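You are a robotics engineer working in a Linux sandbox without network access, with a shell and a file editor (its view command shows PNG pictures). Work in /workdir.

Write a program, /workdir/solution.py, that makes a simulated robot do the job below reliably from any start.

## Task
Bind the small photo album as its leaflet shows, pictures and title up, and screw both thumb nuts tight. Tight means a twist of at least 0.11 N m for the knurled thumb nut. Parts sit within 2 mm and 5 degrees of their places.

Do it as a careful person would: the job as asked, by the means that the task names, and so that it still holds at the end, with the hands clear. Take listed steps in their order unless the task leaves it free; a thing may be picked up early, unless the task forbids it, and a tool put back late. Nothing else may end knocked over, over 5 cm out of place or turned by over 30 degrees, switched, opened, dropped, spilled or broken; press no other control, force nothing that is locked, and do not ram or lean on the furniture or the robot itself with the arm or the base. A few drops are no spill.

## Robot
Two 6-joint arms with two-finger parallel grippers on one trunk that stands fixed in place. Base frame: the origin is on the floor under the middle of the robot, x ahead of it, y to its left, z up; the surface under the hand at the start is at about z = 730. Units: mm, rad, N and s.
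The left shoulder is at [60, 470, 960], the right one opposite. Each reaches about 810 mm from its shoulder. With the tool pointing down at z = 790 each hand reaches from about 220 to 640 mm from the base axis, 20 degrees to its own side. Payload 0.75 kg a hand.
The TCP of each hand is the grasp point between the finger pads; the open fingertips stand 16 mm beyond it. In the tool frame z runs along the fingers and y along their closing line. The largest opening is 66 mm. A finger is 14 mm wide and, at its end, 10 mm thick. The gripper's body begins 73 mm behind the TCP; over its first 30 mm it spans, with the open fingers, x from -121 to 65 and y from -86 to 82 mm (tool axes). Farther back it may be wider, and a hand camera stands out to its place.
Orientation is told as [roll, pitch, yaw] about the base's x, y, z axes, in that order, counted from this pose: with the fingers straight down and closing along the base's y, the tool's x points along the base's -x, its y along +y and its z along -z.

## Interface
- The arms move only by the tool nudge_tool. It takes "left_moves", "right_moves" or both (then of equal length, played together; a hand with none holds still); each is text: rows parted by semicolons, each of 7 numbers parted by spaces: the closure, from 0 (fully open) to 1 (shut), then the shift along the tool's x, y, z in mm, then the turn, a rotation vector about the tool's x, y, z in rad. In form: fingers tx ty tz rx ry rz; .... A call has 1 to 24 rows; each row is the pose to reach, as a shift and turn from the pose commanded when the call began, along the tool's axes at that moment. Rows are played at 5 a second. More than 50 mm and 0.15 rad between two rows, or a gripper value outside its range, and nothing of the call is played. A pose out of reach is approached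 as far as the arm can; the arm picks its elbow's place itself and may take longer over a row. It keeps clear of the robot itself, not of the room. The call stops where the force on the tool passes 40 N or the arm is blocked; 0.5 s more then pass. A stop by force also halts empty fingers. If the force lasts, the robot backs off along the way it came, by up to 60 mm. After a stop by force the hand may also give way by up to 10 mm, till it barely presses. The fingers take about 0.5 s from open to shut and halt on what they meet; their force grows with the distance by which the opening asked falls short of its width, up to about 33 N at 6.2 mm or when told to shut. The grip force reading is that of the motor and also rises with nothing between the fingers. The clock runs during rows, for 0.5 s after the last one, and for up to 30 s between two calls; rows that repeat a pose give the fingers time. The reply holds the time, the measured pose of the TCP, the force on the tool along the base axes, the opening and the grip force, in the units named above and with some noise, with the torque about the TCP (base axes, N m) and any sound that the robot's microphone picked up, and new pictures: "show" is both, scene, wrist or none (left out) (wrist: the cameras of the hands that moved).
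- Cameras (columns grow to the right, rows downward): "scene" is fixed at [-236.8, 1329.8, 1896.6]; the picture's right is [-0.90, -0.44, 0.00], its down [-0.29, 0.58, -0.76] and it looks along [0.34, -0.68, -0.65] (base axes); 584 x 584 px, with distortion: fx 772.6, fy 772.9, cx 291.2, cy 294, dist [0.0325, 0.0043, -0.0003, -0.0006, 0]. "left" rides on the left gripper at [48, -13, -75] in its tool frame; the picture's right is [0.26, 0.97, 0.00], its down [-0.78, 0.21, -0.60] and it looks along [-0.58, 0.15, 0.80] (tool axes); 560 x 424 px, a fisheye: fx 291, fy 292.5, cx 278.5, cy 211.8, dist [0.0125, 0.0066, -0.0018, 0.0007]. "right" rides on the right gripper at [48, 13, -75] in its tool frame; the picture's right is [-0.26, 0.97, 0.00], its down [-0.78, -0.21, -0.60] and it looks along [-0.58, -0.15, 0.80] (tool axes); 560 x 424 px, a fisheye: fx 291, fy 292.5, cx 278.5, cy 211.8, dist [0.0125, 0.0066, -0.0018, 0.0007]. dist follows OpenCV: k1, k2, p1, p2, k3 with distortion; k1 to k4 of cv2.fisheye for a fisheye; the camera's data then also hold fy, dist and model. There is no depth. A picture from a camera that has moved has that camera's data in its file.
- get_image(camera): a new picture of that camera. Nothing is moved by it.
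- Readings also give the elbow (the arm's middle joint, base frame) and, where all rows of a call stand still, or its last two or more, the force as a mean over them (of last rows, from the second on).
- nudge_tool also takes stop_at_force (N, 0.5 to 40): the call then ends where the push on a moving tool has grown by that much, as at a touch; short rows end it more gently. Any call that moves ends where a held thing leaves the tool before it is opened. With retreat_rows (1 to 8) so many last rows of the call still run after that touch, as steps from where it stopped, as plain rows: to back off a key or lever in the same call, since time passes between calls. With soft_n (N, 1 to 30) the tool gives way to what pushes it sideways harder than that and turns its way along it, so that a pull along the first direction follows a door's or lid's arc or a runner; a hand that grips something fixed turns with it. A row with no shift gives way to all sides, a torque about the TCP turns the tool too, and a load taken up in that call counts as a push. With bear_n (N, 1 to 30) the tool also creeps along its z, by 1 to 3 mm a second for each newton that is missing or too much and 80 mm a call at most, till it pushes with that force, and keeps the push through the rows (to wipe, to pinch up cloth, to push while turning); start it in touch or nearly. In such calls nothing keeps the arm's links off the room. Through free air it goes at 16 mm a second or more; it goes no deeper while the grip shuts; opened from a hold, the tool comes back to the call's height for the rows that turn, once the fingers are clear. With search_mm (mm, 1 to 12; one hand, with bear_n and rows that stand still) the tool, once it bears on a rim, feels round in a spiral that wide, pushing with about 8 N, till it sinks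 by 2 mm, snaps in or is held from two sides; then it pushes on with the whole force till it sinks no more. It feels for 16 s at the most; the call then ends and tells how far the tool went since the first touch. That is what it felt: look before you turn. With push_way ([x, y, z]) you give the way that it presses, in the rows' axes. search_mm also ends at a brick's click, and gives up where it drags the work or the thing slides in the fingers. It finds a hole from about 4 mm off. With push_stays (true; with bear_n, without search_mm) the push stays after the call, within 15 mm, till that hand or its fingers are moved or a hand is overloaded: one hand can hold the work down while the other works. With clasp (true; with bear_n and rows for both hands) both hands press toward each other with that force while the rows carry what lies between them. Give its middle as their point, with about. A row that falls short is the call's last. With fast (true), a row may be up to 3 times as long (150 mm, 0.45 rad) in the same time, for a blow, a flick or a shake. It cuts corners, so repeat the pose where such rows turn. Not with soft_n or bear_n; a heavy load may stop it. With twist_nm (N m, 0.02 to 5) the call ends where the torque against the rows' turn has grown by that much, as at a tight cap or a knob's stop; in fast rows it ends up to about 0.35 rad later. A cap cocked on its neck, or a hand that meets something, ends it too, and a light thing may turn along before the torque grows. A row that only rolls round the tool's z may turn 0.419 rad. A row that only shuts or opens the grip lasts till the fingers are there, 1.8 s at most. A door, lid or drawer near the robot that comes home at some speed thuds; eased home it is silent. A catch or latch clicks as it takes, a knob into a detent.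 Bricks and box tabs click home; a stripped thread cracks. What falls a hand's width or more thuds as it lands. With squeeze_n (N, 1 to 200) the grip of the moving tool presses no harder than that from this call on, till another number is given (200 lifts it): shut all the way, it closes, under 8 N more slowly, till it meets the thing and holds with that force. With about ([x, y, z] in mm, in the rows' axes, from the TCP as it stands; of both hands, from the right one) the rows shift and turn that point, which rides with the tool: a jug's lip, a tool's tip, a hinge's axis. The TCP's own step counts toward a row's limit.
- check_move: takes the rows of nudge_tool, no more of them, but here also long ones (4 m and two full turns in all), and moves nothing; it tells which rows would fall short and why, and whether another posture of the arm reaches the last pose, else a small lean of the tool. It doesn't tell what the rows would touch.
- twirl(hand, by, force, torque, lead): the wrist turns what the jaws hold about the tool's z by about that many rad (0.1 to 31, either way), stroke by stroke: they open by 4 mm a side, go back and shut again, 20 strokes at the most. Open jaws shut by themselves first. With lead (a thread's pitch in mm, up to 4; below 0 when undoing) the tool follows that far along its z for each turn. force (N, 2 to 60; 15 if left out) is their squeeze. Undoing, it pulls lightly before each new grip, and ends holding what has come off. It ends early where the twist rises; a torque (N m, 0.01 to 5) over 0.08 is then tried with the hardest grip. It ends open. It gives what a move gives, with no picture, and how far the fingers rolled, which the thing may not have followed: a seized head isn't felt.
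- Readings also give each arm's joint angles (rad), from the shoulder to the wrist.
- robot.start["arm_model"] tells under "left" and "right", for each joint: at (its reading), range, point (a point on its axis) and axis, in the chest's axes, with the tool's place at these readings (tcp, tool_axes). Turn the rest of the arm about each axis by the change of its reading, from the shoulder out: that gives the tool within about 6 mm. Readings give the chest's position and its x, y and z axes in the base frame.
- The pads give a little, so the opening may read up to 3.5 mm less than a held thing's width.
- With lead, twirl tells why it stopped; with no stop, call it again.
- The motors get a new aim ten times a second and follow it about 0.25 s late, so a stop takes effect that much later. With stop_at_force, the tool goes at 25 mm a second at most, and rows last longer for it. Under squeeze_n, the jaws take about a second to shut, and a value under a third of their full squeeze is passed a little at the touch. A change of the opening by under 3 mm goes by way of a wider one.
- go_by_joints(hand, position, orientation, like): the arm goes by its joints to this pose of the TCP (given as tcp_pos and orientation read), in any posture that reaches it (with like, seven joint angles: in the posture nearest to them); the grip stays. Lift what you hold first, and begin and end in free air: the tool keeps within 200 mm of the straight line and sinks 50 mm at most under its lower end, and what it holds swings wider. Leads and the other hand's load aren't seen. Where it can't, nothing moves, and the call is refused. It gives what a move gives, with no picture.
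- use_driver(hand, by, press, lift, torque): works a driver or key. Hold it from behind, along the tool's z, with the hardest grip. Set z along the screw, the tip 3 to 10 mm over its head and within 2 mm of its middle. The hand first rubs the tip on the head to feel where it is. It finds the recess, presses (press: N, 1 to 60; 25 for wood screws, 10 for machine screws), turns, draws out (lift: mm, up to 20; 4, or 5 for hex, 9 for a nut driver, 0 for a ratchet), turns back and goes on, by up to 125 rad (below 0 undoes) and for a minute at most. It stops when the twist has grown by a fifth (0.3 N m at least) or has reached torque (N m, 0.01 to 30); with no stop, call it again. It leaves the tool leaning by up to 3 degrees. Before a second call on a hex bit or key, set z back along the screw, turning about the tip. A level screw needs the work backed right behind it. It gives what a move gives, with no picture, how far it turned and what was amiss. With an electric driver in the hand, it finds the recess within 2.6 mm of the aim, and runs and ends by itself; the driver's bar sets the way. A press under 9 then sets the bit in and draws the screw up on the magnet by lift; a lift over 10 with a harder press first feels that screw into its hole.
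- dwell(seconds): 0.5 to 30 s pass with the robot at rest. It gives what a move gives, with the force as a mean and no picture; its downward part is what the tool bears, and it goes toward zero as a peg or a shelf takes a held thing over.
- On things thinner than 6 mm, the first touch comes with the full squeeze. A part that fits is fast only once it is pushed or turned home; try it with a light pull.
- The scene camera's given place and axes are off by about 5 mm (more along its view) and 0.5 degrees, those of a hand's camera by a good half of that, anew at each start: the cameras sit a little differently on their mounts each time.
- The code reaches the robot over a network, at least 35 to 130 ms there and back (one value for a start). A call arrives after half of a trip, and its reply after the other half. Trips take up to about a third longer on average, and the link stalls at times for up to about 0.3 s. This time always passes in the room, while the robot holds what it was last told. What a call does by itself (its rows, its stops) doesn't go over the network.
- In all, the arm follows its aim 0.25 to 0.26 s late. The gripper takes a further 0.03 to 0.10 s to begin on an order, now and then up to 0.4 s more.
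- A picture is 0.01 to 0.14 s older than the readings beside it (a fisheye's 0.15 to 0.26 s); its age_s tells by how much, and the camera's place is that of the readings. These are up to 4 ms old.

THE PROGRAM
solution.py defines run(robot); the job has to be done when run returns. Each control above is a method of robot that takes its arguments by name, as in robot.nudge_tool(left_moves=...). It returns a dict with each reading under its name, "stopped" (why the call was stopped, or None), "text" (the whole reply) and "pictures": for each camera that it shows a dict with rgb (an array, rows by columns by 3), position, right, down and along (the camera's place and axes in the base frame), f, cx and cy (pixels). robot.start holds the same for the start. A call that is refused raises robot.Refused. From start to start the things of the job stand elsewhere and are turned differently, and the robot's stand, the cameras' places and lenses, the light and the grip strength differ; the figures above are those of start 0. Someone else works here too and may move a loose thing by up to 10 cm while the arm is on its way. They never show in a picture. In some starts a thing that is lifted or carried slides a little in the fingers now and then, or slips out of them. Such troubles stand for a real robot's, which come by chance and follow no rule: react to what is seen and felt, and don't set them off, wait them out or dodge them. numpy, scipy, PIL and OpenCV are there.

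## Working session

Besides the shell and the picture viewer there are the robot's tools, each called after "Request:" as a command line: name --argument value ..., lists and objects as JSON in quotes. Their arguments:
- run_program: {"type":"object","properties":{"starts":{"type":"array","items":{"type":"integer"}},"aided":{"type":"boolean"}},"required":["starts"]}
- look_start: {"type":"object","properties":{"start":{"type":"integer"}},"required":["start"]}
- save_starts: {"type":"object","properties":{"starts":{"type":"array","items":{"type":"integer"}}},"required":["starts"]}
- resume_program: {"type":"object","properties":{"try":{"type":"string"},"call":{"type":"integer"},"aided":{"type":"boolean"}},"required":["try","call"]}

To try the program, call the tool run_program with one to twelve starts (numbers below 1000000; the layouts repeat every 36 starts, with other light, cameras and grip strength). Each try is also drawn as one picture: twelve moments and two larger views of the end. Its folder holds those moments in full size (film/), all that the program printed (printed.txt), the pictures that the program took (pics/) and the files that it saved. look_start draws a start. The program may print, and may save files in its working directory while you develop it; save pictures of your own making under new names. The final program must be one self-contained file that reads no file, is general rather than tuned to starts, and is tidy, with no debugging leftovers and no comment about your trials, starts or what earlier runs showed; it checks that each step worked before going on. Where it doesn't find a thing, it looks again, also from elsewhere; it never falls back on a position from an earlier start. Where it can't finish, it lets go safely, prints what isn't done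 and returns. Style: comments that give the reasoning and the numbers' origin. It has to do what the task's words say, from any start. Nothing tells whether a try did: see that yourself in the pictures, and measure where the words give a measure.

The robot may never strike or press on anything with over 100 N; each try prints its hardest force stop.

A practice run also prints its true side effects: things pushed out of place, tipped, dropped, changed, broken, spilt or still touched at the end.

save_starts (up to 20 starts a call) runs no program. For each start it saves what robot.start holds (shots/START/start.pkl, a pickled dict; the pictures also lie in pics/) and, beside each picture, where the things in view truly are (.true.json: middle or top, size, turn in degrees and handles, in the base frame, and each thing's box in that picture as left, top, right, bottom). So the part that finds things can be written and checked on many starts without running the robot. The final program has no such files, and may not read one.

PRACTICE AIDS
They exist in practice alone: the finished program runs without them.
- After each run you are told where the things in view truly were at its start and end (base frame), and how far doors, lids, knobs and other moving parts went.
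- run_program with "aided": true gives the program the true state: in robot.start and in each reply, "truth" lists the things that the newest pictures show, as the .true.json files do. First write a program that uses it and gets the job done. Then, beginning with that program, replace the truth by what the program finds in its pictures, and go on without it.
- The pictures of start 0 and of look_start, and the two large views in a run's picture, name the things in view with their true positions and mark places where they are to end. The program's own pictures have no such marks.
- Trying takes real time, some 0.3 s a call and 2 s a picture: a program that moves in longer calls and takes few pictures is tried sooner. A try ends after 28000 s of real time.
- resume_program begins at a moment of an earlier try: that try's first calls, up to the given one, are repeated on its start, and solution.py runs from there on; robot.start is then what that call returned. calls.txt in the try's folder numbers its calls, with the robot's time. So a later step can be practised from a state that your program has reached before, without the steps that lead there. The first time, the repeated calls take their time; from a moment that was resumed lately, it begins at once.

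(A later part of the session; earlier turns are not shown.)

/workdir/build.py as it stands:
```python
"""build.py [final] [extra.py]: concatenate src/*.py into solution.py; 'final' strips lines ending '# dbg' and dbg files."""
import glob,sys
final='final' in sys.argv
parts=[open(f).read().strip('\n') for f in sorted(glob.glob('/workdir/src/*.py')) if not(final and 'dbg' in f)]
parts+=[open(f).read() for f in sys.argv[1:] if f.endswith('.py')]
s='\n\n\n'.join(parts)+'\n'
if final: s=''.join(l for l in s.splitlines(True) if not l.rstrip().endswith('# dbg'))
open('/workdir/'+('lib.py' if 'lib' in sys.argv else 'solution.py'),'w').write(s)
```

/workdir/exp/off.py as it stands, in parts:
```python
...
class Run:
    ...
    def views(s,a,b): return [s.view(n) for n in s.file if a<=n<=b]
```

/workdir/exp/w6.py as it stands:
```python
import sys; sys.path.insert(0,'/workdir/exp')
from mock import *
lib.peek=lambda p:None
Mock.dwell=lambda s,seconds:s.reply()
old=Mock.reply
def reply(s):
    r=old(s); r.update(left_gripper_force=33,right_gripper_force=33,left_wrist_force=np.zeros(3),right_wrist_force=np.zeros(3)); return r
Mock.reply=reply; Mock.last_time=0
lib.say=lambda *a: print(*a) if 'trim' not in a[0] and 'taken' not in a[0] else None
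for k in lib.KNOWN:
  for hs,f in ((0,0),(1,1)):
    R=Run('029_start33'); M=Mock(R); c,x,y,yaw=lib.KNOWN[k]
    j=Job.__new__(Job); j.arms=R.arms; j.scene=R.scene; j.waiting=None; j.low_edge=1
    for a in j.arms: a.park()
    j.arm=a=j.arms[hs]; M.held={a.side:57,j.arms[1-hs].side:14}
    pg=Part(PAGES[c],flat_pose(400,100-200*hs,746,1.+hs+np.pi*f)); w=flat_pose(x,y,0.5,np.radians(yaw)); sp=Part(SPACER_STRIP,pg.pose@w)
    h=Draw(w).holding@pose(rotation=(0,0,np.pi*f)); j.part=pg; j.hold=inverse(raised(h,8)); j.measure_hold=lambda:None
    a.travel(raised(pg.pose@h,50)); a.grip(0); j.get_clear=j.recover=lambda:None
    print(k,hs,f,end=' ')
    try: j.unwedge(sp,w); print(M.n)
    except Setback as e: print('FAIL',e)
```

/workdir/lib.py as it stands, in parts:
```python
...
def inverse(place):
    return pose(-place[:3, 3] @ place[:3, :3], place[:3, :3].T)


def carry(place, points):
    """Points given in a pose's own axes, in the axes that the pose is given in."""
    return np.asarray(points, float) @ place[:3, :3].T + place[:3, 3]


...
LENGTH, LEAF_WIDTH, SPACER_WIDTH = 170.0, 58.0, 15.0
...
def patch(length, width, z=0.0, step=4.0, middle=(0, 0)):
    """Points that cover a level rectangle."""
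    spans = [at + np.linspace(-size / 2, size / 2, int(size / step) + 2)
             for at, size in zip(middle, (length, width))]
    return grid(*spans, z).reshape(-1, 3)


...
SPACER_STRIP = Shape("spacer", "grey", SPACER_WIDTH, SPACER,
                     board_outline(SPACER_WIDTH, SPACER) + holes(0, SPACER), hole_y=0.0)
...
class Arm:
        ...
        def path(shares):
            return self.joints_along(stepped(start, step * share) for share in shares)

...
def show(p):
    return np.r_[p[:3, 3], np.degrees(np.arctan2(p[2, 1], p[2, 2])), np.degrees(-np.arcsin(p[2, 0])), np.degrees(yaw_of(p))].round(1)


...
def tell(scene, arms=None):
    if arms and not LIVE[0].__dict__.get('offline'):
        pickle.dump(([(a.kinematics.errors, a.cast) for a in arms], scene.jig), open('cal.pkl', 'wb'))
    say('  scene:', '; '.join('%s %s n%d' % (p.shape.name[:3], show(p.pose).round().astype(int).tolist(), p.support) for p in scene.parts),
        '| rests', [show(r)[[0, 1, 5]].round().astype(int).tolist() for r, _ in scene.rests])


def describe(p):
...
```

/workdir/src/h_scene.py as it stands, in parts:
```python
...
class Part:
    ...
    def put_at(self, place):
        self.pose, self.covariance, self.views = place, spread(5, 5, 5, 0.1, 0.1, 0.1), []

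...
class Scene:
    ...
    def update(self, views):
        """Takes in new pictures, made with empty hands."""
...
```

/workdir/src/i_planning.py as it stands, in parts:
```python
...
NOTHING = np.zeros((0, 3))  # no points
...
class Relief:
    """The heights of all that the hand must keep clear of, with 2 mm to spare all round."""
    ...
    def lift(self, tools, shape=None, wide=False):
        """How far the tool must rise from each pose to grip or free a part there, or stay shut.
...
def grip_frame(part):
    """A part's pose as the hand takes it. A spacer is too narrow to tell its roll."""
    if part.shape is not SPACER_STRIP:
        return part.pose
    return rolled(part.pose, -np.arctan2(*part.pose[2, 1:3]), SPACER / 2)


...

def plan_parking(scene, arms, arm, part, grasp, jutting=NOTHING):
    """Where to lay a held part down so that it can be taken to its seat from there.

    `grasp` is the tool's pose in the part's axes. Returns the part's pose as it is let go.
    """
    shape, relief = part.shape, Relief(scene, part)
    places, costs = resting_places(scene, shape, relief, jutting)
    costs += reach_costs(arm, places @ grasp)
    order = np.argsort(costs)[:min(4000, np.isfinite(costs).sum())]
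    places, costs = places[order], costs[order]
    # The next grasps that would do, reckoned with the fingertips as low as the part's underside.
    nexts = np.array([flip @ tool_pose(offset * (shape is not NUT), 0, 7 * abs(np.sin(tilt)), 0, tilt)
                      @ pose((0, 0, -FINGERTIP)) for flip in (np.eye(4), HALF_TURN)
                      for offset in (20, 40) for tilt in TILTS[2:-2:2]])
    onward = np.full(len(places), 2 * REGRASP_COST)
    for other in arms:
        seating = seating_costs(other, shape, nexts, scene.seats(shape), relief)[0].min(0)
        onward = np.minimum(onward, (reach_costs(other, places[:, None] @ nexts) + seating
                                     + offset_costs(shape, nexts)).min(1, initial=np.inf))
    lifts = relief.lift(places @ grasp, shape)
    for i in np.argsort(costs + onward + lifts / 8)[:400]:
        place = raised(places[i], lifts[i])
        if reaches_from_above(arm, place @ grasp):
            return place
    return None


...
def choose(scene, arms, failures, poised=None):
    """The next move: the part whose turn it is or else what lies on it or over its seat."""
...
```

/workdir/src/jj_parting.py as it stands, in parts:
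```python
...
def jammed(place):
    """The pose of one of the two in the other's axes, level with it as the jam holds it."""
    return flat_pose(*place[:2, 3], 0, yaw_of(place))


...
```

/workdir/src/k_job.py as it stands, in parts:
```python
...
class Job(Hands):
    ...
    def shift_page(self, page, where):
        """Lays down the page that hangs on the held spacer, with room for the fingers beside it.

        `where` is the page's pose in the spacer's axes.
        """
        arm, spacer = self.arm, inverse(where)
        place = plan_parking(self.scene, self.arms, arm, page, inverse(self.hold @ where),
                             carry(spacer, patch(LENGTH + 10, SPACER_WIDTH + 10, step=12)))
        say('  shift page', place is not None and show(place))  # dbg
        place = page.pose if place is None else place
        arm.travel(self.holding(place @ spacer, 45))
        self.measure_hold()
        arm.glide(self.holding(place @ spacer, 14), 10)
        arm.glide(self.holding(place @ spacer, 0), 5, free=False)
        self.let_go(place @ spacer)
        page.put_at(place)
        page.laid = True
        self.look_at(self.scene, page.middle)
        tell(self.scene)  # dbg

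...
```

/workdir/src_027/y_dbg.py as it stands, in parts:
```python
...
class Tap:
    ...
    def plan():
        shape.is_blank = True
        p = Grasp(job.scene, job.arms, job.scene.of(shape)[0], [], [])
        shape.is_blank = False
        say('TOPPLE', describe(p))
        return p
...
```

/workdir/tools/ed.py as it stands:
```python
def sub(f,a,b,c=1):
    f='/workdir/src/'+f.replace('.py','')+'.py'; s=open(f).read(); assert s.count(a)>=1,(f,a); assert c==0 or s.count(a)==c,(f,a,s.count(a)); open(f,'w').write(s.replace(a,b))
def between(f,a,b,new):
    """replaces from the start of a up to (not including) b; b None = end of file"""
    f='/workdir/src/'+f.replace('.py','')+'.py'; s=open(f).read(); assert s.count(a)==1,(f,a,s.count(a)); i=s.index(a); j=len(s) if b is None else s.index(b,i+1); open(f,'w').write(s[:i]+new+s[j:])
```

```bash
cd /workdir; python build.py lib >/dev/null; cat > exp/w9.py <<'EOF'
import sys; sys.path.insert(0,'/workdir/exp')
from off import *
import time
R=Run('034_start312'); sc=R.scene; sc.update(R.views(0,54))
t=time.time(); plan=choose(sc,R.arms,[]); print(describe(plan),plan.stuck and plan.stuck.shape.name,time.time()-t)
where=jammed(inverse(plan.part.pose)@plan.stuck.pose); hold=inverse(plan.tool)@grip_frame(plan.part)
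print(show(where),show(plan.tool))
sp=inverse(where)
place=plan_parking(sc,R.arms,plan.arm,plan.stuck,inverse(hold@where),carry(sp,patch(LENGTH+10,SPACER_WIDTH+10,step=12)))
print('page',show(place),'spacer',show(place@sp),'tool',show(place@sp@inverse(hold)))
tell(sc)
plan.stuck.put_at(place); plan.part.put_at(place@sp); plan.stuck.laid=True; plan.stuck.riders.append(plan.part); plan.part.riders.append(plan.stuck)
print(describe(choose(sc,R.arms,[])))
EOF
cd exp; OMP_NUM_THREADS=1 python w9.py; sed -i "s/j.waiting=None;/j.waiting=None; j.scene.jig[1,3]=100;/" w6.py; time OMP_NUM_THREADS=1 python w6.py 2>&1 | grep -v 'pull\|truth' | cut -c1-130 | awk '/^[0-9]+ [01] [01]/{print} /FAIL/{print}'
```

```text
Grasp spacer left cost 1.1 at [526.9 296.2 744.3  -4.    0.2 159.5] n256 off 65 tilt -5 ask -4 lift 0.0  blue page 0.9699099063873291
[-27.6  53.2   0.    0.   -0.  -69.3] [467.2 318.4 758.1 180.   -4.8 159.5]
page [536.5 195.5 751.8   0.   -0.  165. ] spacer [ 477.2  204.2  751.8    0.    -0.  -125.7] tool [ 440.   152.6  765.8 -180.    -5.  -125.7]
  scene: blu [534, 237, 740, -3, -3, 90] n360; spa [316, 394, 746, 2, 1, 84] n310; spa [283, 476, 740, 2, 8, 87] n300; spa [527, 296, 744, -4, 0, 160] n256; spa [402, 385, 748, 14, -2, 84] n188; ora [402, -84, 738, 0, -6, 3] n393; yel [425, 430, 745, 2, -11, 159] n308; gre [530, 16, 746, 0, 0, -2] n465; fro [534, 106, 745, -1, 0, -2] n549; thu [638, -110, 727, 0, 0, 0] n108; thu [303, -132, 729, -11, -2, 0] n91 | rests [[536, 106, 90], [338, 394, 176]]
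Grasp blue page left cost 4.0 at [536.5 195.5 751.8   0.   -0.  165. ] n360 off 15 tilt -0 ask 0 lift 0.0 
19 0 0   parting [380.6  78.  921.6  90.   15.  180. ] [-68.   45.    0.5   0.   -0.  -70. ] way [-0.5  0.9  0. ] 56 H [-12.   0.]
19 1 1   parting [438.4  82.  979.4  90.  -75.    0. ] [-68.   45.    0.5   0.   -0.  -70. ] way [-0.5  0.9  0. ] 56 H [-12.   0.]
20 0 0   parting [382.2  -2.  912.4 -90.  -15.   -0. ] [ 54.  -11.    0.5   0.   -0.  -63. ] way [1. 0. 0.] 48 H [-18.   0.] B [ 7
20 1 1   parting [ 476.3   82.   951.4  -90.    30.  -180. ] [ 54.  -11.    0.5   0.   -0.  -63. ] way [1. 0. 0.] 48 H [-18.   0.]
24 0 0   parting [474.7 158.  961.2  90.   30.  180. ] [59.   8.   0.5  0.  -0.  70. ] way [1. 0. 0.] 44 H [-18.   0.] B [74.  49.
24 1 1   parting [376.3 162.  920.5  90.  -15.    0. ] [59.   8.   0.5  0.  -0.  70. ] way [1. 0. 0.] 44 H [-18.   0.] B [74.  49.
27 0 0   parting [493.2 158.  953.5 -90.  -15.   -0. ] [-51.   21.    0.5   0.   -0.   38. ] way [-1.  0.  0.] 28 H [24.  0.] B [-
27 1 1   parting [ 363.5  162.   918.7  -90.    15.  -180. ] [-51.   21.    0.5   0.   -0.   38. ] way [-1.  0.  0.] 28 H [24.  0.
28 0 0   parting [485.6 158.  962.8 -90.  -45.   -0. ] [-11.  -56.    0.5   0.   -0.  -37. ] way [ 0.5 -0.9  0. ] 36 H [12.  0.] B
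28 1 1   parting [367.5 162.  913.9 -90.   -0.  180. ] [-11.  -56.    0.5   0.   -0.  -37. ] way [ 0.5 -0.9  0. ] 36 H [12.  0.] B
32 0 0   parting [398.7 158.  963.  -90.   45.    0. ] [  2.   41.    0.5   0.   -0.  -42. ] way [-0.7  0.7  0. ] 44 H [54.  0.] B
32 1 1   parting [ 440.6  162.   974.2  -90.    75.  -180. ] [  2.   41.    0.5   0.   -0.  -42. ] way [-0.7  0.7  0. ] 44 H [54. 
33 0 0   parting [413.5 158.  898.1  90.   45.  180. ] [ 9.  73.   0.5  0.  -0.  54. ] way [0.7 0.7 0. ] 16 H [-54.   0.] B [11.4 
33 1 1   parting [440.9  82.  964.2  45.  -90.   45. ] [ 9.  73.   0.5  0.  -0.  54. ] way [0.7 0.7 0. ] 16 H [-54.   0.] B [11.4 
real	1m42.037s
user	1m39.970s
sys	0m0.201s
```

```bash
cd /workdir; PYTHONPATH=tools python - <<'EOF'
from ed import *
sub('i_planning','''def plan_parking(scene, arms, arm, part, grasp, jutting=NOTHING):
    """Where to lay a held part down so that it can be taken to its seat from there.

    `grasp` is the tool's pose in the part's axes. Returns the part's pose as it is let go.
    """
    shape, relief = part.shape, Relief(scene, part)
''','''def plan_parking(scene, arms, arm, part, grasp, spacer=None):
    """Where to lay a held part down so that it can be taken to its seat from there.

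    `grasp` is the tool's pose in the part's axes, and `spacer` that of a spacer by which it hangs.
    Returns the part's pose as it is let go.
    """
    shape, relief = part.shape, Relief(scene, part)
    held, jutting = (shape, NOTHING) if spacer is None else (
        SPACER_STRIP, carry(spacer, patch(LENGTH + 10, SPACER_WIDTH + 10, step=12)))
''')
sub('i_planning','lifts = relief.lift(places @ grasp, shape)\n    for i in np.argsort(costs + onward','lifts = relief.lift(places @ grasp, held)\n    for i in np.argsort(costs + onward')
sub('k_job','''inverse(self.hold @ where),
                             carry(spacer, patch(LENGTH + 10, SPACER_WIDTH + 10, step=12)))
''','''inverse(self.hold @ where), spacer)
''')
EOF
python build.py lib >/dev/null; sed -i 's/,carry(sp,patch(LENGTH+10,SPACER_WIDTH+10,step=12)))/,sp)/' exp/w9.py; cd exp; OMP_NUM_THREADS=1 python w9.py | cut -c1-200; cd ..; python build.py; rm -rf src_035; cp -r src src_035; df -h . | tail -1
```

```text
Grasp spacer left cost 1.1 at [526.9 296.2 744.3  -4.    0.2 159.5] n256 off 65 tilt -5 ask -4 lift 0.0  blue page 1.0348966121673584
[-27.6  53.2   0.    0.   -0.  -69.3] [467.2 318.4 758.1 180.   -4.8 159.5]
page [524.5 195.5 746.    0.   -0.  165. ] spacer [ 465.2  204.2  746.     0.    -0.  -125.7] tool [ 428.   152.6  760.  -180.    -5.  -125.7]
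  scene: blu [534, 237, 740, -3, -3, 90] n360; spa [316, 394, 746, 2, 1, 84] n310; spa [283, 476, 740, 2, 8, 87] n300; spa [527, 296, 744, -4, 0, 160] n256; spa [402, 385, 748, 14, -2, 84] n188; ora [
Grasp blue page left cost 4.1 at [524.5 195.5 746.    0.   -0.  165. ] n360 off 15 tilt -5 ask 0 lift 0.0 
/dev/vda        252G  5.0G   77G   7% /
```

Request:
run_program --starts '[348,352,46,52,54,59,61,66,70,58,67,71]'

```text
start 348: the program ran to its end; ended at 3163 s after 1201 calls; force stops 0; side effects: none; picture: runs/035_start348/film.png
truly, at the start (base frame, mm): blue album page middle [529.0, 238.0, 744.0], turned 90.0 degrees; album spacer middle [278.0, 476.0, 743.0], turned -93.0 degrees; orange album page middle [397.0, -82.0, 741.0], turned 3.0 degrees; album spacer middle [311.0, 395.0, 747.0], turned -96.0 degrees; yellow album page middle [420.0, 431.0, 750.0], turned 159.0 degrees; album spacer middle [521.0, 297.0, 748.0], turned -20.0 degrees; green album page middle [525.0, 18.0, 748.0], turned -2.0 degrees; album spacer middle [398.0, 386.0, 747.0], turned -96.0 degrees; album front cover middle [527.0, 107.0, 748.0], turned -2.0 degrees; knurled thumb nut middle [631.0, -107.0, 737.0], turned -145.0 degrees; knurled thumb nut middle [299.0, -127.0, 738.0], turned -31.0 degrees; spacer rest middle [332.0, 392.0, 738.0], turned -6.0 degrees; pink mailer right inner wall middle [370.0, 518.0, 731.0], turned to -0.0 degrees (shut 90.0, open 0.0); pink mailer right wall top middle [370.0, 548.0, 731.0], turned to -0.0 degrees (shut 90.0, open 0.0); pink mailer right back ear middle [445.0, 589.0, 731.0], turned to 0.0 degrees (shut 90.0, open 0.0); album back cover middle [335.0, 100.0, 762.0], turned -90.0 degrees
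truly, at the end (base frame, mm): blue album page middle [334.0, 101.0, 750.0], turned -90.0 degrees; album spacer middle [356.0, 101.0, 766.0], turned 90.0 degrees; orange album page middle [335.0, 100.0, 755.0], turned -90.0 degrees; yellow album page middle [335.0, 101.0, 760.0], turned -90.0 degrees; green album page middle [335.0, 101.0, 765.0], turned -90.0 degrees; album spacer middle [356.0, 101.0, 761.0], turned -90.0 degrees; album front cover middle [335.0, 101.0, 770.0], turned -90.0 degrees; knurled thumb nut middle [356.0, 41.0, 778.0], turned 152.0 degrees; knurled thumb nut middle [284.0, -47.0, 738.0], turned -133.0 degrees; pink mailer right inner wall middle [370.0, 518.0, 731.0], turned to -0.0 degrees (shut 90.0, open 0.0); pink mailer right wall top middle [370.0, 548.0, 731.0], turned to -0.0 degrees (shut 90.0, open 0.0); pink mailer right outer wall middle [370.0, 579.0, 731.0], turned to -0.0 degrees (shut 90.0, open 0.0); pink mailer right front ear middle [294.0, 589.0, 731.0], turned to -0.0 degrees (shut 90.0, open 0.0); spacer rest middle [332.0, 392.0, 738.0], turned -6.0 degrees; pink mailer right back ear middle [445.0, 589.0, 731.0], turned to 0.0 degrees (shut 90.0, open 0.0); pink mailer right lid wing middle [521.0, 598.0, 731.0], turned to 0.0 degrees (shut 90.0, open 0.0)
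truly, parts that move: pink mailer right inner wall turns from 90 (shut) to 0 (open) degrees: -0 at the start, -0 to -0 on the way, -0 at the end; pink mailer right wall top turns from 90 (shut) to 0 (open) degrees: -0 at the start, -0 to -0 on the way, -0 at the end; pink mailer right back ear turns from 90 (shut) to 0 (open) degrees: 0 at the start, 0 to 0 on the way, 0 at the end; pink mailer right outer wall turns from 90 (shut) to 0 (open) degrees: -0 at the start, -0 to -0 on the way, -0 at the end; pink mailer right front ear turns from 90 (shut) to 0 (open) degrees: -0 at the start, -0 to -0 on the way, -0 at the end; pink mailer lid turns from 90 (shut) to 0 (open) degrees: -0 at the start, -0 to -0 on the way, -0 at the end; pink mailer right lid wing turns from 90 (shut) to 0 (open) degrees: 0 at the start, 0 to 0 on the way, 0 at the end; pink mailer tuck flap turns from 90 (shut) to 0 (open) degrees: -0 at the start, -0 to -0 on the way, -0 at the end
setbacks 19 calls 1196 cpu 165
The last setback was that the arm was out of reach.
Not done: a thumb nut isn't tight.

start 352: the program ran to its end; ended at 791 s after 432 calls; force stops 0; side effects: al spacer1 is still touched; picture: runs/035_start352/film.png
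truly, at the start (base frame, mm): blue album page middle [491.0, 194.0, 748.0], turned -4.0 degrees; album spacer middle [300.0, 306.0, 745.0], turned 102.0 degrees; orange album page middle [474.0, -73.0, 748.0], turned -4.0 degrees; album spacer middle [442.0, 470.0, 736.0], turned 106.0 degrees; yellow album page middle [400.0, 432.0, 751.0], turned 143.0 degrees; album spacer middle [544.0, 355.0, 741.0], turned -112.0 degrees; green album page middle [480.0, 16.0, 748.0], turned -4.0 degrees; album spacer middle [397.0, 387.0, 751.0], turned -81.0 degrees; album front cover middle [486.0, 105.0, 748.0], turned -4.0 degrees; knurled thumb nut middle [363.0, 203.0, 737.0], turned -146.0 degrees; knurled thumb nut middle [211.0, 18.0, 737.0], turned -101.0 degrees; spacer rest middle [332.0, 376.0, 738.0], turned 9.0 degrees; album back cover middle [285.0, 100.0, 762.0], turned -90.0 degrees; pink mailer right inner wall middle [319.0, 518.0, 731.0], turned to -0.0 degrees (shut 90.0, open 0.0); pink mailer right wall top middle [319.0, 548.0, 731.0], turned to -0.0 degrees (shut 90.0, open 0.0); page rest middle [486.0, 105.0, 738.0], turned -94.0 degrees
truly, at the end (base frame, mm): blue album page middle [284.0, 100.0, 750.0], turned -90.0 degrees; orange album page middle [285.0, 100.0, 755.0], turned -90.0 degrees; album spacer middle [358.0, 165.0, 931.0], turned 175.0 degrees; yellow album page middle [389.0, 160.0, 981.0], turned 177.0 degrees; album spacer middle [306.0, 100.0, 756.0], turned 90.0 degrees; green album page middle [480.0, 16.0, 748.0], turned -4.0 degrees; album spacer middle [403.0, 387.0, 747.0], turned -74.0 degrees; album front cover middle [486.0, 105.0, 748.0], turned -4.0 degrees; knurled thumb nut middle [363.0, 203.0, 737.0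], turned -146.0 degrees; knurled thumb nut middle [211.0, 18.0, 737.0], turned -101.0 degrees; album back cover middle [284.0, 100.0, 762.0], turned -90.0 degrees; page rest middle [486.0, 105.0, 738.0], turned -94.0 degrees; spacer rest middle [332.0, 376.0, 738.0], turned 9.0 degrees; album leaflet middle [730.0, 115.0, 863.0], turned -82.0 degrees; pink mailer right inner wall middle [319.0, 518.0, 731.0], turned to -0.0 degrees (shut 90.0, open 0.0); pink mailer right wall top middle [319.0, 548.0, 731.0], turned to -0.0 degrees (shut 90.0, open 0.0)
truly, parts that move: pink mailer right inner wall turns from 90 (shut) to 0 (open) degrees: -0 at the start, -0 to -0 on the way, -0 at the end; pink mailer right wall top turns from 90 (shut) to 0 (open) degrees: -0 at the start, -0 to -0 on the way, -0 at the end; pink mailer right outer wall turns from 90 (shut) to 0 (open) degrees: -0 at the start, -0 to -0 on the way, -0 at the end; pink mailer right back ear turns from 90 (shut) to 0 (open) degrees: 0 at the start, 0 to 0 on the way, 0 at the end; pink mailer right front ear turns from 90 (shut) to 0 (open) degrees: -0 at the start, -0 to -0 on the way, -0 at the end; pink mailer right lid wing turns from 90 (shut) to 0 (open) degrees: 0 at the start, 0 to 0 on the way, 0 at the end
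setbacks 19 calls 414 cpu 85
The last setback was that it found no way there; nothing moved.
Not done: the yellow page isn't on the posts; the spacer isn't on the posts; the green page isn't on the posts; the spacer isn't on the posts; the front cover isn't on the posts; a thumb nut isn't tight; a thumb nut isn't tight.

start 46: the program ran to its end; ended at 1254 s after 703 calls; force stops 0; side effects: none; picture: runs/035_start46/film.png
truly, at the start (base frame, mm): blue album page middle [443.0, 388.0, 741.0], turned -89.0 degrees; album spacer middle [280.0, 284.0, 747.0], turned -80.0 degrees; orange album page middle [458.0, 73.0, 746.0], turned 108.0 degrees; album spacer middle [324.0, 291.0, 747.0], turned -81.0 degrees; yellow album page middle [298.0, 247.0, 751.0], turned -106.0 degrees; album spacer middle [367.0, 298.0, 747.0], turned -81.0 degrees; green album page middle [511.0, -185.0, 744.0], turned 82.0 degrees; album spacer middle [476.0, 97.0, 747.0], turned 53.0 degrees; album front cover middle [569.0, 240.0, 744.0], turned -93.0 degrees; knurled thumb nut middle [406.0, -25.0, 737.0], turned -41.0 degrees; knurled thumb nut middle [269.0, -47.0, 737.0], turned -147.0 degrees; album back cover middle [335.0, 0.0, 762.0], turned -90.0 degrees; pink mailer right inner wall middle [370.0, 418.0, 731.0], turned to -0.0 degrees (shut 90.0, open 0.0); spacer rest middle [346.0, 295.0, 738.0], turned 9.0 degrees; pink mailer right wall top middle [370.0, 448.0, 731.0], turned to -0.0 degrees (shut 90.0, open 0.0); pink mailer right outer wall middle [370.0, 479.0, 731.0], turned to -0.0 degrees (shut 90.0, open 0.0)
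truly, at the end (base frame, mm): blue album page middle [335.0, 0.0, 750.0], turned -90.0 degrees; album spacer middle [357.0, 1.0, 766.0], turned 90.0 degrees; orange album page middle [335.0, 0.0, 755.0], turned -90.0 degrees; album spacer middle [357.0, 0.0, 761.0], turned 90.0 degrees; yellow album page middle [335.0, 0.0, 760.0], turned -90.0 degrees; album spacer middle [357.0, 1.0, 751.0], turned 90.0 degrees; green album page middle [336.0, 0.0, 765.0], turned -90.0 degrees; album spacer middle [357.0, 0.0, 756.0], turned 90.0 degrees; album front cover middle [336.0, 0.0, 770.0], turned -90.0 degrees; knurled thumb nut middle [357.0, 60.0, 778.0], turned -6.0 degrees; knurled thumb nut middle [357.0, -60.0, 778.0], turned 99.0 degrees; pink mailer right front ear middle [290.0, 492.0, 732.0], turned to 0.0 degrees (shut 90.0, open 0.0); pink mailer right outer wall middle [365.0, 481.0, 732.0], turned to -0.0 degrees (shut 90.0, open 0.0); pink mailer right wall top middle [364.0, 450.0, 732.0], turned to -0.0 degrees (shut 90.0, open 0.0); pink mailer right inner wall middle [364.0, 420.0, 732.0], turned to -0.0 degrees (shut 90.0, open 0.0); pink mailer middle [367.0, 597.0, 732.0], turned -91.0 degrees
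truly, parts that move: pink mailer right inner wall turns from 90 (shut) to 0 (open) degrees: -0 at the start, -0 to -0 on the way, -0 at the end; pink mailer right wall top turns from 90 (shut) to 0 (open) degrees: -0 at the start, -0 to -0 on the way, -0 at the end; pink mailer right outer wall turns from 90 (shut) to 0 (open) degrees: -0 at the start, -0 to -0 on the way, -0 at the end; pink mailer right back ear turns from 90 (shut) to 0 (open) degrees: -0 at the start, -0.1 to -0 on the way, -0.1 at the end; pink mailer right front ear turns from 90 (shut) to 0 (open) degrees: -0 at the start, -0 to -0 on the way, 0 at the end; pink mailer right lid wing turns from 90 (shut) to 0 (open) degrees: 0 at the start, 0 to 0 on the way, -0 at the end; pink mailer front wall turns from 90 (shut) to 0 (open) degrees: 0 at the start, 0 to 0 on the way, 0 at the end
setbacks 1 calls 699 cpu 95
The album is bound.

start 52: the program ran to its end; ended at 1292 s after 734 calls; force stops 0; side effects: none; picture: runs/035_start52/film.png
truly, at the start (base frame, mm): blue album page middle [580.0, 187.0, 748.0], turned -3.0 degrees; album spacer middle [329.0, 382.0, 747.0], turned -100.0 degrees; orange album page middle [516.0, -119.0, 746.0], turned -178.0 degrees; album spacer middle [316.0, 153.0, 731.0], turned 83.0 degrees; yellow album page middle [393.0, 361.0, 751.0], turned -70.0 degrees; album spacer middle [416.0, 368.0, 747.0], turned -100.0 degrees; green album page middle [569.0, 9.0, 748.0], turned -3.0 degrees; album spacer middle [492.0, 419.0, 744.0], turned 42.0 degrees; album front cover middle [575.0, 98.0, 748.0], turned -3.0 degrees; knurled thumb nut middle [462.0, 76.0, 737.0], turned 82.0 degrees; knurled thumb nut middle [442.0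, -30.0, 737.0], turned 141.0 degrees; album back cover middle [385.0, 100.0, 762.0], turned -90.0 degrees; spacer rest middle [394.0, 371.0, 738.0], turned -10.0 degrees; page rest middle [575.0, 98.0, 738.0], turned -93.0 degrees; pink mailer right inner wall middle [420.0, 518.0, 731.0], turned to -0.0 degrees (shut 90.0, open 0.0); pink mailer right wall top middle [420.0, 548.0, 731.0], turned to -0.0 degrees (shut 90.0, open 0.0)
truly, at the end (base frame, mm): blue album page middle [386.0, 100.0, 750.0], turned -90.0 degrees; album spacer middle [407.0, 100.0, 756.0], turned -90.0 degrees; orange album page middle [386.0, 100.0, 755.0], turned -90.0 degrees; album spacer middle [407.0, 100.0, 751.0], turned -90.0 degrees; yellow album page middle [385.0, 100.0, 760.0], turned -90.0 degrees; album spacer middle [407.0, 100.0, 766.0], turned 90.0 degrees; green album page middle [386.0, 100.0, 765.0], turned -90.0 degrees; album spacer middle [407.0, 100.0, 761.0], turned -90.0 degrees; album front cover middle [385.0, 101.0, 770.0], turned -90.0 degrees; knurled thumb nut middle [407.0, 40.0, 778.0], turned 24.0 degrees; knurled thumb nut middle [407.0, 160.0, 778.0], turned 20.0 degrees; pink mailer right front ear middle [344.0, 589.0, 731.0], turned to -0.0 degrees (shut 90.0, open 0.0); pink mailer right inner wall middle [420.0, 518.0, 731.0], turned to -0.0 degrees (shut 90.0, open 0.0); pink mailer right wall top middle [420.0, 548.0, 731.0], turned to -0.0 degrees (shut 90.0, open 0.0); pink mailer right outer wall middle [420.0, 579.0, 731.0], turned to -0.0 degrees (shut 90.0, open 0.0); spacer rest middle [394.0, 371.0, 738.0], turned -10.0 degrees
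truly, parts that move: pink mailer right inner wall turns from 90 (shut) to 0 (open) degrees: -0 at the start, -0 to -0 on the way, -0 at the end; pink mailer right wall top turns from 90 (shut) to 0 (open) degrees: -0 at the start, -0 to -0 on the way, -0 at the end; pink mailer right front ear turns from 90 (shut) to 0 (open) degrees: -0 at the start, -0 to -0 on the way, -0 at the end; pink mailer right outer wall turns from 90 (shut) to 0 (open) degrees: -0 at the start, -0 to -0 on the way, -0 at the end; pink mailer right back ear turns from 90 (shut) to 0 (open) degrees: 0 at the start, 0 to 0 on the way, 0 at the end
setbacks 0 calls 729 cpu 82
The album is bound.

start 54: the program ran to its end; ended at 1311 s after 723 calls; force stops 0; side effects: none; picture: runs/035_start54/film.png
truly, at the start (base frame, mm): blue album page middle [520.0, 99.0, 748.0], turned 0.0 degrees; album spacer middle [282.0, 255.0, 747.0], turned -90.0 degrees; orange album page middle [520.0, -168.0, 748.0], turned 0.0 degrees; album spacer middle [256.0, 301.0, 731.0], turned 80.0 degrees; yellow album page middle [438.0, 244.0, 748.0], turned -131.0 degrees; album spacer middle [370.0, 255.0, 747.0], turned -90.0 degrees; green album page middle [520.0, -79.0, 748.0], turned 0.0 degrees; album spacer middle [414.0, 255.0, 747.0], turned -90.0 degrees; album front cover middle [520.0, 10.0, 748.0], turned 0.0 degrees; knurled thumb nut middle [317.0, -136.0, 737.0], turned 5.0 degrees; knurled thumb nut middle [592.0, 34.0, 737.0], turned -139.0 degrees; album back cover middle [335.0, 0.0, 762.0], turned -90.0 degrees; spacer rest middle [348.0, 255.0, 738.0], turned 0.0 degrees; page rest middle [520.0, 10.0, 738.0], turned -90.0 degrees; pink mailer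 right inner wall middle [370.0, 418.0, 731.0], turned to -0.0 degrees (shut 90.0, open 0.0); pink mailer right wall top middle [370.0, 448.0, 731.0], turned to -0.0 degrees (shut 90.0, open 0.0)
truly, at the end (base frame, mm): blue album page middle [335.0, 0.0, 750.0], turned -90.0 degrees; album spacer middle [356.0, 0.0, 751.0], turned 90.0 degrees; orange album page middle [335.0, 0.0, 755.0], turned -90.0 degrees; album spacer middle [356.0, 0.0, 756.0], turned -90.0 degrees; yellow album page middle [335.0, 0.0, 760.0], turned -90.0 degrees; album spacer middle [356.0, 1.0, 766.0], turned 90.0 degrees; green album page middle [335.0, 0.0, 765.0], turned -90.0 degrees; album spacer middle [356.0, 1.0, 761.0], turned 90.0 degrees; album front cover middle [335.0, 1.0, 770.0], turned -90.0 degrees; knurled thumb nut middle [356.0, -60.0, 778.0], turned -111.0 degrees; knurled thumb nut middle [357.0, 60.0, 778.0], turned -76.0 degrees; pink mailer right front ear middle [294.0, 489.0, 731.0], turned to -0.0 degrees (shut 90.0, open 0.0); pink mailer right outer wall middle [370.0, 479.0, 731.0], turned to -0.0 degrees (shut 90.0, open 0.0); pink mailer right wall top middle [370.0, 448.0, 731.0], turned to -0.0 degrees (shut 90.0, open 0.0); pink mailer front wall middle [293.0, 595.0, 731.0], turned to 0.0 degrees (shut 90.0, open 0.0); pink mailer right inner wall middle [370.0, 418.0, 731.0], turned to -0.0 degrees (shut 90.0, open 0.0)
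truly, parts that move: pink mailer right inner wall turns from 90 (shut) to 0 (open) degrees: -0 at the start, -0 to -0 on the way, -0 at the end; pink mailer right wall top turns from 90 (shut) to 0 (open) degrees: -0 at the start, -0 to -0 on the way, -0 at the end; pink mailer right front ear turns from 90 (shut) to 0 (open) degrees: -0 at the start, -0 to -0 on the way, -0 at the end; pink mailer right outer wall turns from 90 (shut) to 0 (open) degrees: -0 at the start, -0 to -0 on the way, -0 at the end; pink mailer right back ear turns from 90 (shut) to 0 (open) degrees: 0 at the start, 0 to 0 on the way, 0 at the end; pink mailer right lid wing turns from 90 (shut) to 0 (open) degrees: 0 at the start, 0 to 0 on the way, 0 at the end; pink mailer front wall turns from 90 (shut) to 0 (open) degrees: 0 at the start, 0 to 0 on the way, 0 at the end
setbacks 0 calls 719 cpu 83
The album is bound.

start 59: the program ran to its end; ended at 1544 s after 820 calls; force stops 0; side effects: none; picture: runs/035_start59/film.png
truly, at the start (base frame, mm): blue album page middle [559.0, 70.0, 748.0], turned 4.0 degrees; album spacer middle [344.0, 201.0, 747.0], turned -110.0 degrees; orange album page middle [458.0, -269.0, 744.0], turned -18.0 degrees; album spacer middle [385.0, 186.0, 747.0], turned -109.0 degrees; yellow album page middle [454.0, 235.0, 748.0], turned -82.0 degrees; album spacer middle [427.0, 172.0, 754.0], turned -110.0 degrees; green album page middle [625.0, -225.0, 747.0], turned 96.0 degrees; album spacer middle [595.0, 185.0, 740.0], turned 61.0 degrees; album front cover middle [578.0, -89.0, 748.0], turned -2.0 degrees; knurled thumb nut middle [461.0, -140.0, 737.0], turned 23.0 degrees; knurled thumb nut middle [398.0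, -258.0, 747.0], turned -69.0 degrees; spacer rest middle [406.0, 179.0, 738.0], turned -20.0 degrees; album back cover middle [385.0, -100.0, 762.0], turned -90.0 degrees; pink mailer right inner wall middle [419.0, 318.0, 731.0], turned to 0.0 degrees (shut 90.0, open 0.0); pink mailer right wall top middle [419.0, 348.0, 731.0], turned to 0.0 degrees (shut 90.0, open 0.0); pink mailer right front ear middle [344.0, 389.0, 731.0], turned to -0.0 degrees (shut 90.0, open 0.0)
truly, at the end (base frame, mm): blue album page middle [385.0, -100.0, 750.0], turned -90.0 degrees; album spacer middle [407.0, -100.0, 751.0], turned 90.0 degrees; orange album page middle [385.0, -100.0, 755.0], turned -90.0 degrees; album spacer middle [407.0, -100.0, 756.0], turned 90.0 degrees; yellow album page middle [386.0, -100.0, 760.0], turned -90.0 degrees; album spacer middle [407.0, -100.0, 761.0], turned 90.0 degrees; green album page middle [386.0, -100.0, 765.0], turned -90.0 degrees; album spacer middle [406.0, -100.0, 766.0], turned -90.0 degrees; album front cover middle [386.0, -100.0, 770.0], turned -90.0 degrees; knurled thumb nut middle [406.0, -40.0, 778.0], turned -151.0 degrees; knurled thumb nut middle [407.0, -160.0, 778.0], turned -42.0 degrees; pink mailer front wall middle [343.0, 495.0, 732.0], turned to 0.0 degrees (shut 90.0, open 0.0); pink mailer middle [419.0, 495.0, 732.0], turned -90.0 degrees; pink mailer left front ear middle [344.0, 601.0, 732.0], turned to -0.0 degrees (shut 90.0, open 0.0); pink mailer right front ear middle [344.0, 389.0, 732.0], turned to -0.0 degrees (shut 90.0, open 0.0); pink mailer left outer wall middle [419.0, 611.0, 732.0], turned to 0.0 degrees (shut 90.0, open 0.0)
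truly, parts that move: pink mailer right inner wall turns from 90 (shut) to 0 (open) degrees: 0 at the start, 0 to 0 on the way, 0 at the end; pink mailer right wall top turns from 90 (shut) to 0 (open) degrees: 0 at the start, 0 to 0 on the way, 0 at the end; pink mailer right front ear turns from 90 (shut) to 0 (open) degrees: -0 at the start, -0 to -0 on the way, -0 at the end; pink mailer right outer wall turns from 90 (shut) to 0 (open) degrees: -0 at the start, -0 to -0 on the way, -0 at the end; pink mailer front wall turns from 90 (shut) to 0 (open) degrees: 0 at the start, 0 to 0 on the way, 0 at the end; pink mailer right back ear turns from 90 (shut) to 0 (open) degrees: 0 at the start, 0 to 0 on the way, 0 at the end; pink mailer right lid wing turns from 90 (shut) to 0 (open) degrees: 0 at the start, 0 to 0 on the way, 0 at the end; pink mailer back wall turns from 90 (shut) to 0 (open) degrees: -0 at the start, -0 to -0 on the way, 0 at the end
setbacks 1 calls 815 cpu 104
The album is bound.

start 61: the program ran to its end; ended at 2940 s after 1559 calls; force stops 0; side effects: none; picture: runs/035_start61/film.png
truly, at the start (base frame, mm): blue album page middle [501.0, 160.0, 748.0], turned 0.0 degrees; album spacer middle [202.0, -43.0, 731.0], turned -88.0 degrees; orange album page middle [369.0, -122.0, 741.0], turned 20.0 degrees; album spacer middle [200.0, 275.0, 731.0], turned -79.0 degrees; yellow album page middle [436.0, 329.0, 743.0], turned -70.0 degrees; album spacer middle [305.0, 349.0, 747.0], turned -81.0 degrees; green album page middle [500.0, -18.0, 748.0], turned 0.0 degrees; album spacer middle [237.0, 363.0, 747.0], turned 95.0 degrees; album front cover middle [501.0, 71.0, 748.0], turned 0.0 degrees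; knurled thumb nut middle [354.0, -109.0, 747.0], turned 78.0 degrees; knurled thumb nut middle [392.0, -166.0, 737.0], turned 175.0 degrees; album back cover middle [285.0, 50.0, 762.0], turned -90.0 degrees; page rest middle [501.0, 71.0, 738.0], turned -90.0 degrees; spacer rest middle [284.0, 345.0, 738.0], turned 9.0 degrees; pink mailer right inner wall middle [320.0, 468.0, 731.0], turned to -0.0 degrees (shut 90.0, open 0.0); pink mailer right wall top middle [320.0, 498.0, 731.0], turned to -0.0 degrees (shut 90.0, open 0.0)
truly, at the end (base frame, mm): blue album page middle [255.0, 23.0, 753.0], turned -52.0 degrees; album spacer middle [272.0, 38.0, 768.0], turned -53.0 degrees; orange album page middle [255.0, 24.0, 758.0], turned -53.0 degrees; album spacer middle [271.0, 37.0, 758.0], turned -52.0 degrees; yellow album page middle [255.0, 25.0, 763.0], turned -52.0 degrees; album spacer middle [272.0, 36.0, 753.0], turned -52.0 degrees; green album page middle [255.0, 25.0, 768.0], turned -53.0 degrees; album spacer middle [272.0, 38.0, 763.0], turned -52.0 degrees; album front cover middle [255.0, 25.0, 772.0], turned -53.0 degrees; knurled thumb nut middle [308.0, -10.0, 782.0], turned -120.0 degrees; knurled thumb nut middle [382.0, 51.0, 737.0], turned 91.0 degrees; pink mailer right wall top middle [320.0, 498.0, 731.0], turned to -0.0 degrees (shut 90.0, open 0.0); pink mailer right inner wall middle [320.0, 468.0, 731.0], turned to -0.0 degrees (shut 90.0, open 0.0); pink mailer right outer wall middle [320.0, 529.0, 731.0], turned to -0.0 degrees (shut 90.0, open 0.0); pink mailer right back ear middle [395.0, 539.0, 731.0], turned to 0.0 degrees (shut 90.0, open 0.0); pink mailer right front ear middle [244.0, 539.0, 731.0], turned to -0.0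 degrees (shut 90.0, open 0.0)
truly, parts that move: pink mailer right inner wall turns from 90 (shut) to 0 (open) degrees: -0 at the start, -0 to -0 on the way, -0 at the end; pink mailer right wall top turns from 90 (shut) to 0 (open) degrees: -0 at the start, -0 to -0 on the way, -0 at the end; pink mailer right outer wall turns from 90 (shut) to 0 (open) degrees: -0 at the start, -0 to -0 on the way, -0 at the end; pink mailer right front ear turns from 90 (shut) to 0 (open) degrees: -0 at the start, -0 to -0 on the way, -0 at the end; pink mailer right back ear turns from 90 (shut) to 0 (open) degrees: 0 at the start, 0 to 0 on the way, 0 at the end; pink mailer right lid wing turns from 90 (shut) to 0 (open) degrees: 0 at the start, 0 to 0 on the way, 0 at the end
setbacks 13 calls 1546 cpu 247
The last setback was that the nut doesn't meet the front cover.
Not done: a thumb nut isn't tight.

start 66: the program ran to its end; ended at 1475 s after 793 calls; force stops 0; side effects: none; picture: runs/035_start66/film.png
truly, at the start (base frame, mm): blue album page middle [322.0, 229.0, 751.0], turned 175.0 degrees; album spacer middle [336.0, 236.0, 747.0], turned 78.0 degrees; orange album page middle [520.0, -218.0, 748.0], turned 0.0 degrees; album spacer middle [503.0, 245.0, 731.0], turned -157.0 degrees; yellow album page middle [517.0, 185.0, 743.0], turned 60.0 degrees; album spacer middle [365.0, 232.0, 747.0], turned -106.0 degrees; green album page middle [520.0, -129.0, 748.0], turned 0.0 degrees; album spacer middle [407.0, 220.0, 747.0], turned -106.0 degrees; album front cover middle [532.0, -40.0, 748.0], turned -167.0 degrees; knurled thumb nut middle [413.0, -6.0, 737.0], turned 152.0 degrees; knurled thumb nut middle [599.0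, -250.0, 737.0], turned -137.0 degrees; album back cover middle [335.0, -50.0, 762.0], turned -90.0 degrees; page rest middle [520.0, -40.0, 738.0], turned -90.0 degrees; spacer rest middle [344.0, 238.0, 738.0], turned -16.0 degrees; album leaflet middle [745.0, -44.0, 863.0], turned -93.0 degrees
truly, at the end (base frame, mm): blue album page middle [335.0, -50.0, 750.0], turned -90.0 degrees; album spacer middle [356.0, -50.0, 761.0], turned -90.0 degrees; orange album page middle [335.0, -50.0, 755.0], turned -90.0 degrees; album spacer middle [357.0, -50.0, 766.0], turned 89.0 degrees; yellow album page middle [335.0, -50.0, 760.0], turned -90.0 degrees; album spacer middle [356.0, -50.0, 756.0], turned -90.0 degrees; green album page middle [335.0, -50.0, 765.0], turned -90.0 degrees; album spacer middle [356.0, -51.0, 751.0], turned 90.0 degrees; album front cover middle [335.0, -50.0, 770.0], turned -90.0 degrees; knurled thumb nut middle [356.0, -111.0, 778.0], turned 23.0 degrees; knurled thumb nut middle [357.0, 9.0, 778.0], turned -35.0 degrees; pink mailer right outer wall middle [370.0, 429.0, 731.0], turned to -0.0 degrees (shut 90.0, open 0.0); pink mailer right wall top middle [370.0, 398.0, 731.0], turned to -0.0 degrees (shut 90.0, open 0.0); pink mailer right inner wall middle [370.0, 368.0, 731.0], turned to -0.0 degrees (shut 90.0, open 0.0); pink mailer lid middle [521.0, 545.0, 731.0], turned to -0.0 degrees (shut 90.0, open 0.0); pink mailer right lid wing middle [521.0, 448.0, 731.0], turned to 0.0 degrees (shut 90.0, open 0.0)
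truly, parts that move: pink mailer right inner wall turns from 90 (shut) to 0 (open) degrees: -0 at the start, -0 to -0 on the way, -0 at the end; pink mailer right front ear turns from 90 (shut) to 0 (open) degrees: -0 at the start, -0 to -0 on the way, -0 at the end; pink mailer right wall top turns from 90 (shut) to 0 (open) degrees: -0 at the start, -0 to -0 on the way, -0 at the end; pink mailer right outer wall turns from 90 (shut) to 0 (open) degrees: -0 at the start, -0 to -0 on the way, -0 at the end; pink mailer right back ear turns from 90 (shut) to 0 (open) degrees: 0 at the start, 0 to 0 on the way, 0 at the end; pink mailer right lid wing turns from 90 (shut) to 0 (open) degrees: 0 at the start, 0 to 0 on the way, 0 at the end; pink mailer back wall turns from 90 (shut) to 0 (open) degrees: -0 at the start, -0 to -0 on the way, -0 at the end; pink mailer front wall turns from 90 (shut) to 0 (open) degrees: 0 at the start, 0 to 0 on the way, 0 at the end
setbacks 0 calls 788 cpu 88
The album is bound.

start 70: the program ran to its end; ended at 1269 s after 695 calls; force stops 0; side effects: none; picture: runs/035_start70/film.png
truly, at the start (base frame, mm): blue album page middle [461.0, 376.0, 750.0], turned 174.0 degrees; album spacer middle [335.0, 311.0, 747.0], turned -83.0 degrees; orange album page middle [433.0, -161.0, 732.0], turned 173.0 degrees; album spacer middle [314.0, 282.0, 731.0], turned 96.0 degrees; yellow album page middle [557.0, 201.0, 751.0], turned -53.0 degrees; album spacer middle [427.0, 348.0, 747.0], turned -94.0 degrees; green album page middle [570.0, -29.0, 748.0], turned 0.0 degrees; album spacer middle [584.0, 179.0, 747.0], turned -178.0 degrees; album front cover middle [570.0, 60.0, 748.0], turned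 0.0 degrees; knurled thumb nut middle [484.0, -19.0, 737.0], turned -49.0 degrees; knurled thumb nut middle [324.0, -42.0, 737.0], turned 113.0 degrees; album back cover middle [385.0, 50.0, 762.0], turned -90.0 degrees; spacer rest middle [405.0, 349.0, 738.0], turned -3.0 degrees; page rest middle [570.0, 60.0, 738.0], turned -90.0 degrees; pink mailer right inner wall middle [419.0, 468.0, 731.0], turned to -0.0 degrees (shut 90.0, open 0.0); pink mailer right wall top middle [419.0, 498.0, 731.0], turned to -0.0 degrees (shut 90.0, open 0.0)
truly, at the end (base frame, mm): blue album page middle [385.0, 50.0, 750.0], turned -90.0 degrees; album spacer middle [407.0, 50.0, 756.0], turned 90.0 degrees; orange album page middle [386.0, 50.0, 755.0], turned -90.0 degrees; album spacer middle [407.0, 50.0, 766.0], turned -90.0 degrees; yellow album page middle [385.0, 50.0, 760.0], turned -90.0 degrees; album spacer middle [407.0, 50.0, 751.0], turned 90.0 degrees; green album page middle [385.0, 50.0, 765.0], turned -90.0 degrees; album spacer middle [407.0, 50.0, 761.0], turned 90.0 degrees; album front cover middle [385.0, 51.0, 770.0], turned -90.0 degrees; knurled thumb nut middle [407.0, 110.0, 778.0], turned -175.0 degrees; knurled thumb nut middle [407.0, -10.0, 778.0], turned -86.0 degrees; pink mailer right front ear middle [344.0, 539.0, 731.0], turned to -0.0 degrees (shut 90.0, open 0.0); pink mailer right wall top middle [419.0, 498.0, 731.0], turned to -0.0 degrees (shut 90.0, open 0.0); pink mailer right outer wall middle [419.0, 529.0, 731.0], turned to -0.0 degrees (shut 90.0, open 0.0); pink mailer right inner wall middle [419.0, 468.0, 731.0], turned to -0.0 degrees (shut 90.0, open 0.0); pink mailer front wall middle [343.0, 645.0, 731.0], turned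 to 0.0 degrees (shut 90.0, open 0.0)
truly, parts that move: pink mailer right inner wall turns from 90 (shut) to 0 (open) degrees: -0 at the start, -0 to -0 on the way, -0 at the end; pink mailer right wall top turns from 90 (shut) to 0 (open) degrees: -0 at the start, -0 to -0 on the way, -0 at the end; pink mailer right front ear turns from 90 (shut) to 0 (open) degrees: -0 at the start, -0 to -0 on the way, -0 at the end; pink mailer right outer wall turns from 90 (shut) to 0 (open) degrees: -0 at the start, -0 to -0 on the way, -0 at the end; pink mailer right back ear turns from 90 (shut) to 0 (open) degrees: 0 at the start, 0 to 0 on the way, 0 at the end; pink mailer front wall turns from 90 (shut) to 0 (open) degrees: 0 at the start, 0 to 0 on the way, 0 at the end
setbacks 0 calls 691 cpu 78
The album is bound.

start 58: the program ran to its end; ended at 1452 s after 799 calls; force stops 0; side effects: none; picture: runs/035_start58/film.png
truly, at the start (base frame, mm): blue album page middle [340.0, 210.0, 751.0], turned -85.0 degrees; album spacer middle [296.0, 211.0, 747.0], turned 81.0 degrees; orange album page middle [436.0, -264.0, 744.0], turned -178.0 degrees; album spacer middle [352.0, 264.0, 747.0], turned 113.0 degrees; yellow album page middle [535.0, 220.0, 736.0], turned 25.0 degrees; album spacer middle [535.0, 258.0, 731.0], turned -34.0 degrees; green album page middle [497.0, -138.0, 748.0], turned -7.0 degrees; album spacer middle [442.0, 321.0, 731.0], turned -175.0 degrees; album front cover middle [503.0, -48.0, 748.0], turned 3.0 degrees; knurled thumb nut middle [257.0, -255.0, 737.0], turned 164.0 degrees; knurled thumb nut middle [665.0, -230.0, 737.0], turned -34.0 degrees; album back cover middle [335.0, -50.0,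 762.0], turned -90.0 degrees; spacer rest middle [344.0, 246.0, 738.0], turned -7.0 degrees; page rest middle [503.0, -48.0, 738.0], turned -87.0 degrees; pink mailer right inner wall middle [370.0, 368.0, 731.0], turned to -0.0 degrees (shut 90.0, open 0.0); pink mailer right wall top middle [370.0, 398.0, 731.0], turned to -0.0 degrees (shut 90.0, open 0.0)
truly, at the end (base frame, mm): blue album page middle [334.0, -50.0, 750.0], turned -90.0 degrees; album spacer middle [356.0, -50.0, 756.0], turned -90.0 degrees; orange album page middle [335.0, -50.0, 755.0], turned -90.0 degrees; album spacer middle [356.0, -50.0, 751.0], turned -90.0 degrees; yellow album page middle [335.0, -50.0, 760.0], turned -90.0 degrees; album spacer middle [356.0, -50.0, 761.0], turned -90.0 degrees; green album page middle [335.0, -50.0, 765.0], turned -90.0 degrees; album spacer middle [357.0, -50.0, 766.0], turned -91.0 degrees; album front cover middle [335.0, -50.0, 770.0], turned -91.0 degrees; knurled thumb nut middle [356.0, -111.0, 778.0], turned 44.0 degrees; knurled thumb nut middle [357.0, 9.0, 778.0], turned -106.0 degrees; pink mailer middle [370.0, 545.0, 731.0], turned -90.0 degrees; pink mailer front wall middle [293.0, 545.0, 731.0], turned to 0.0 degrees (shut 90.0, open 0.0); pink mailer right front ear middle [294.0, 439.0, 731.0], turned to -0.0 degrees (shut 90.0, open 0.0); pink mailer right outer wall middle [370.0, 429.0, 731.0], turned to -0.0 degrees (shut 90.0, open 0.0); pink mailer right wall top middle [370.0, 398.0, 731.0], turned to -0.0 degrees (shut 90.0, open 0.0)
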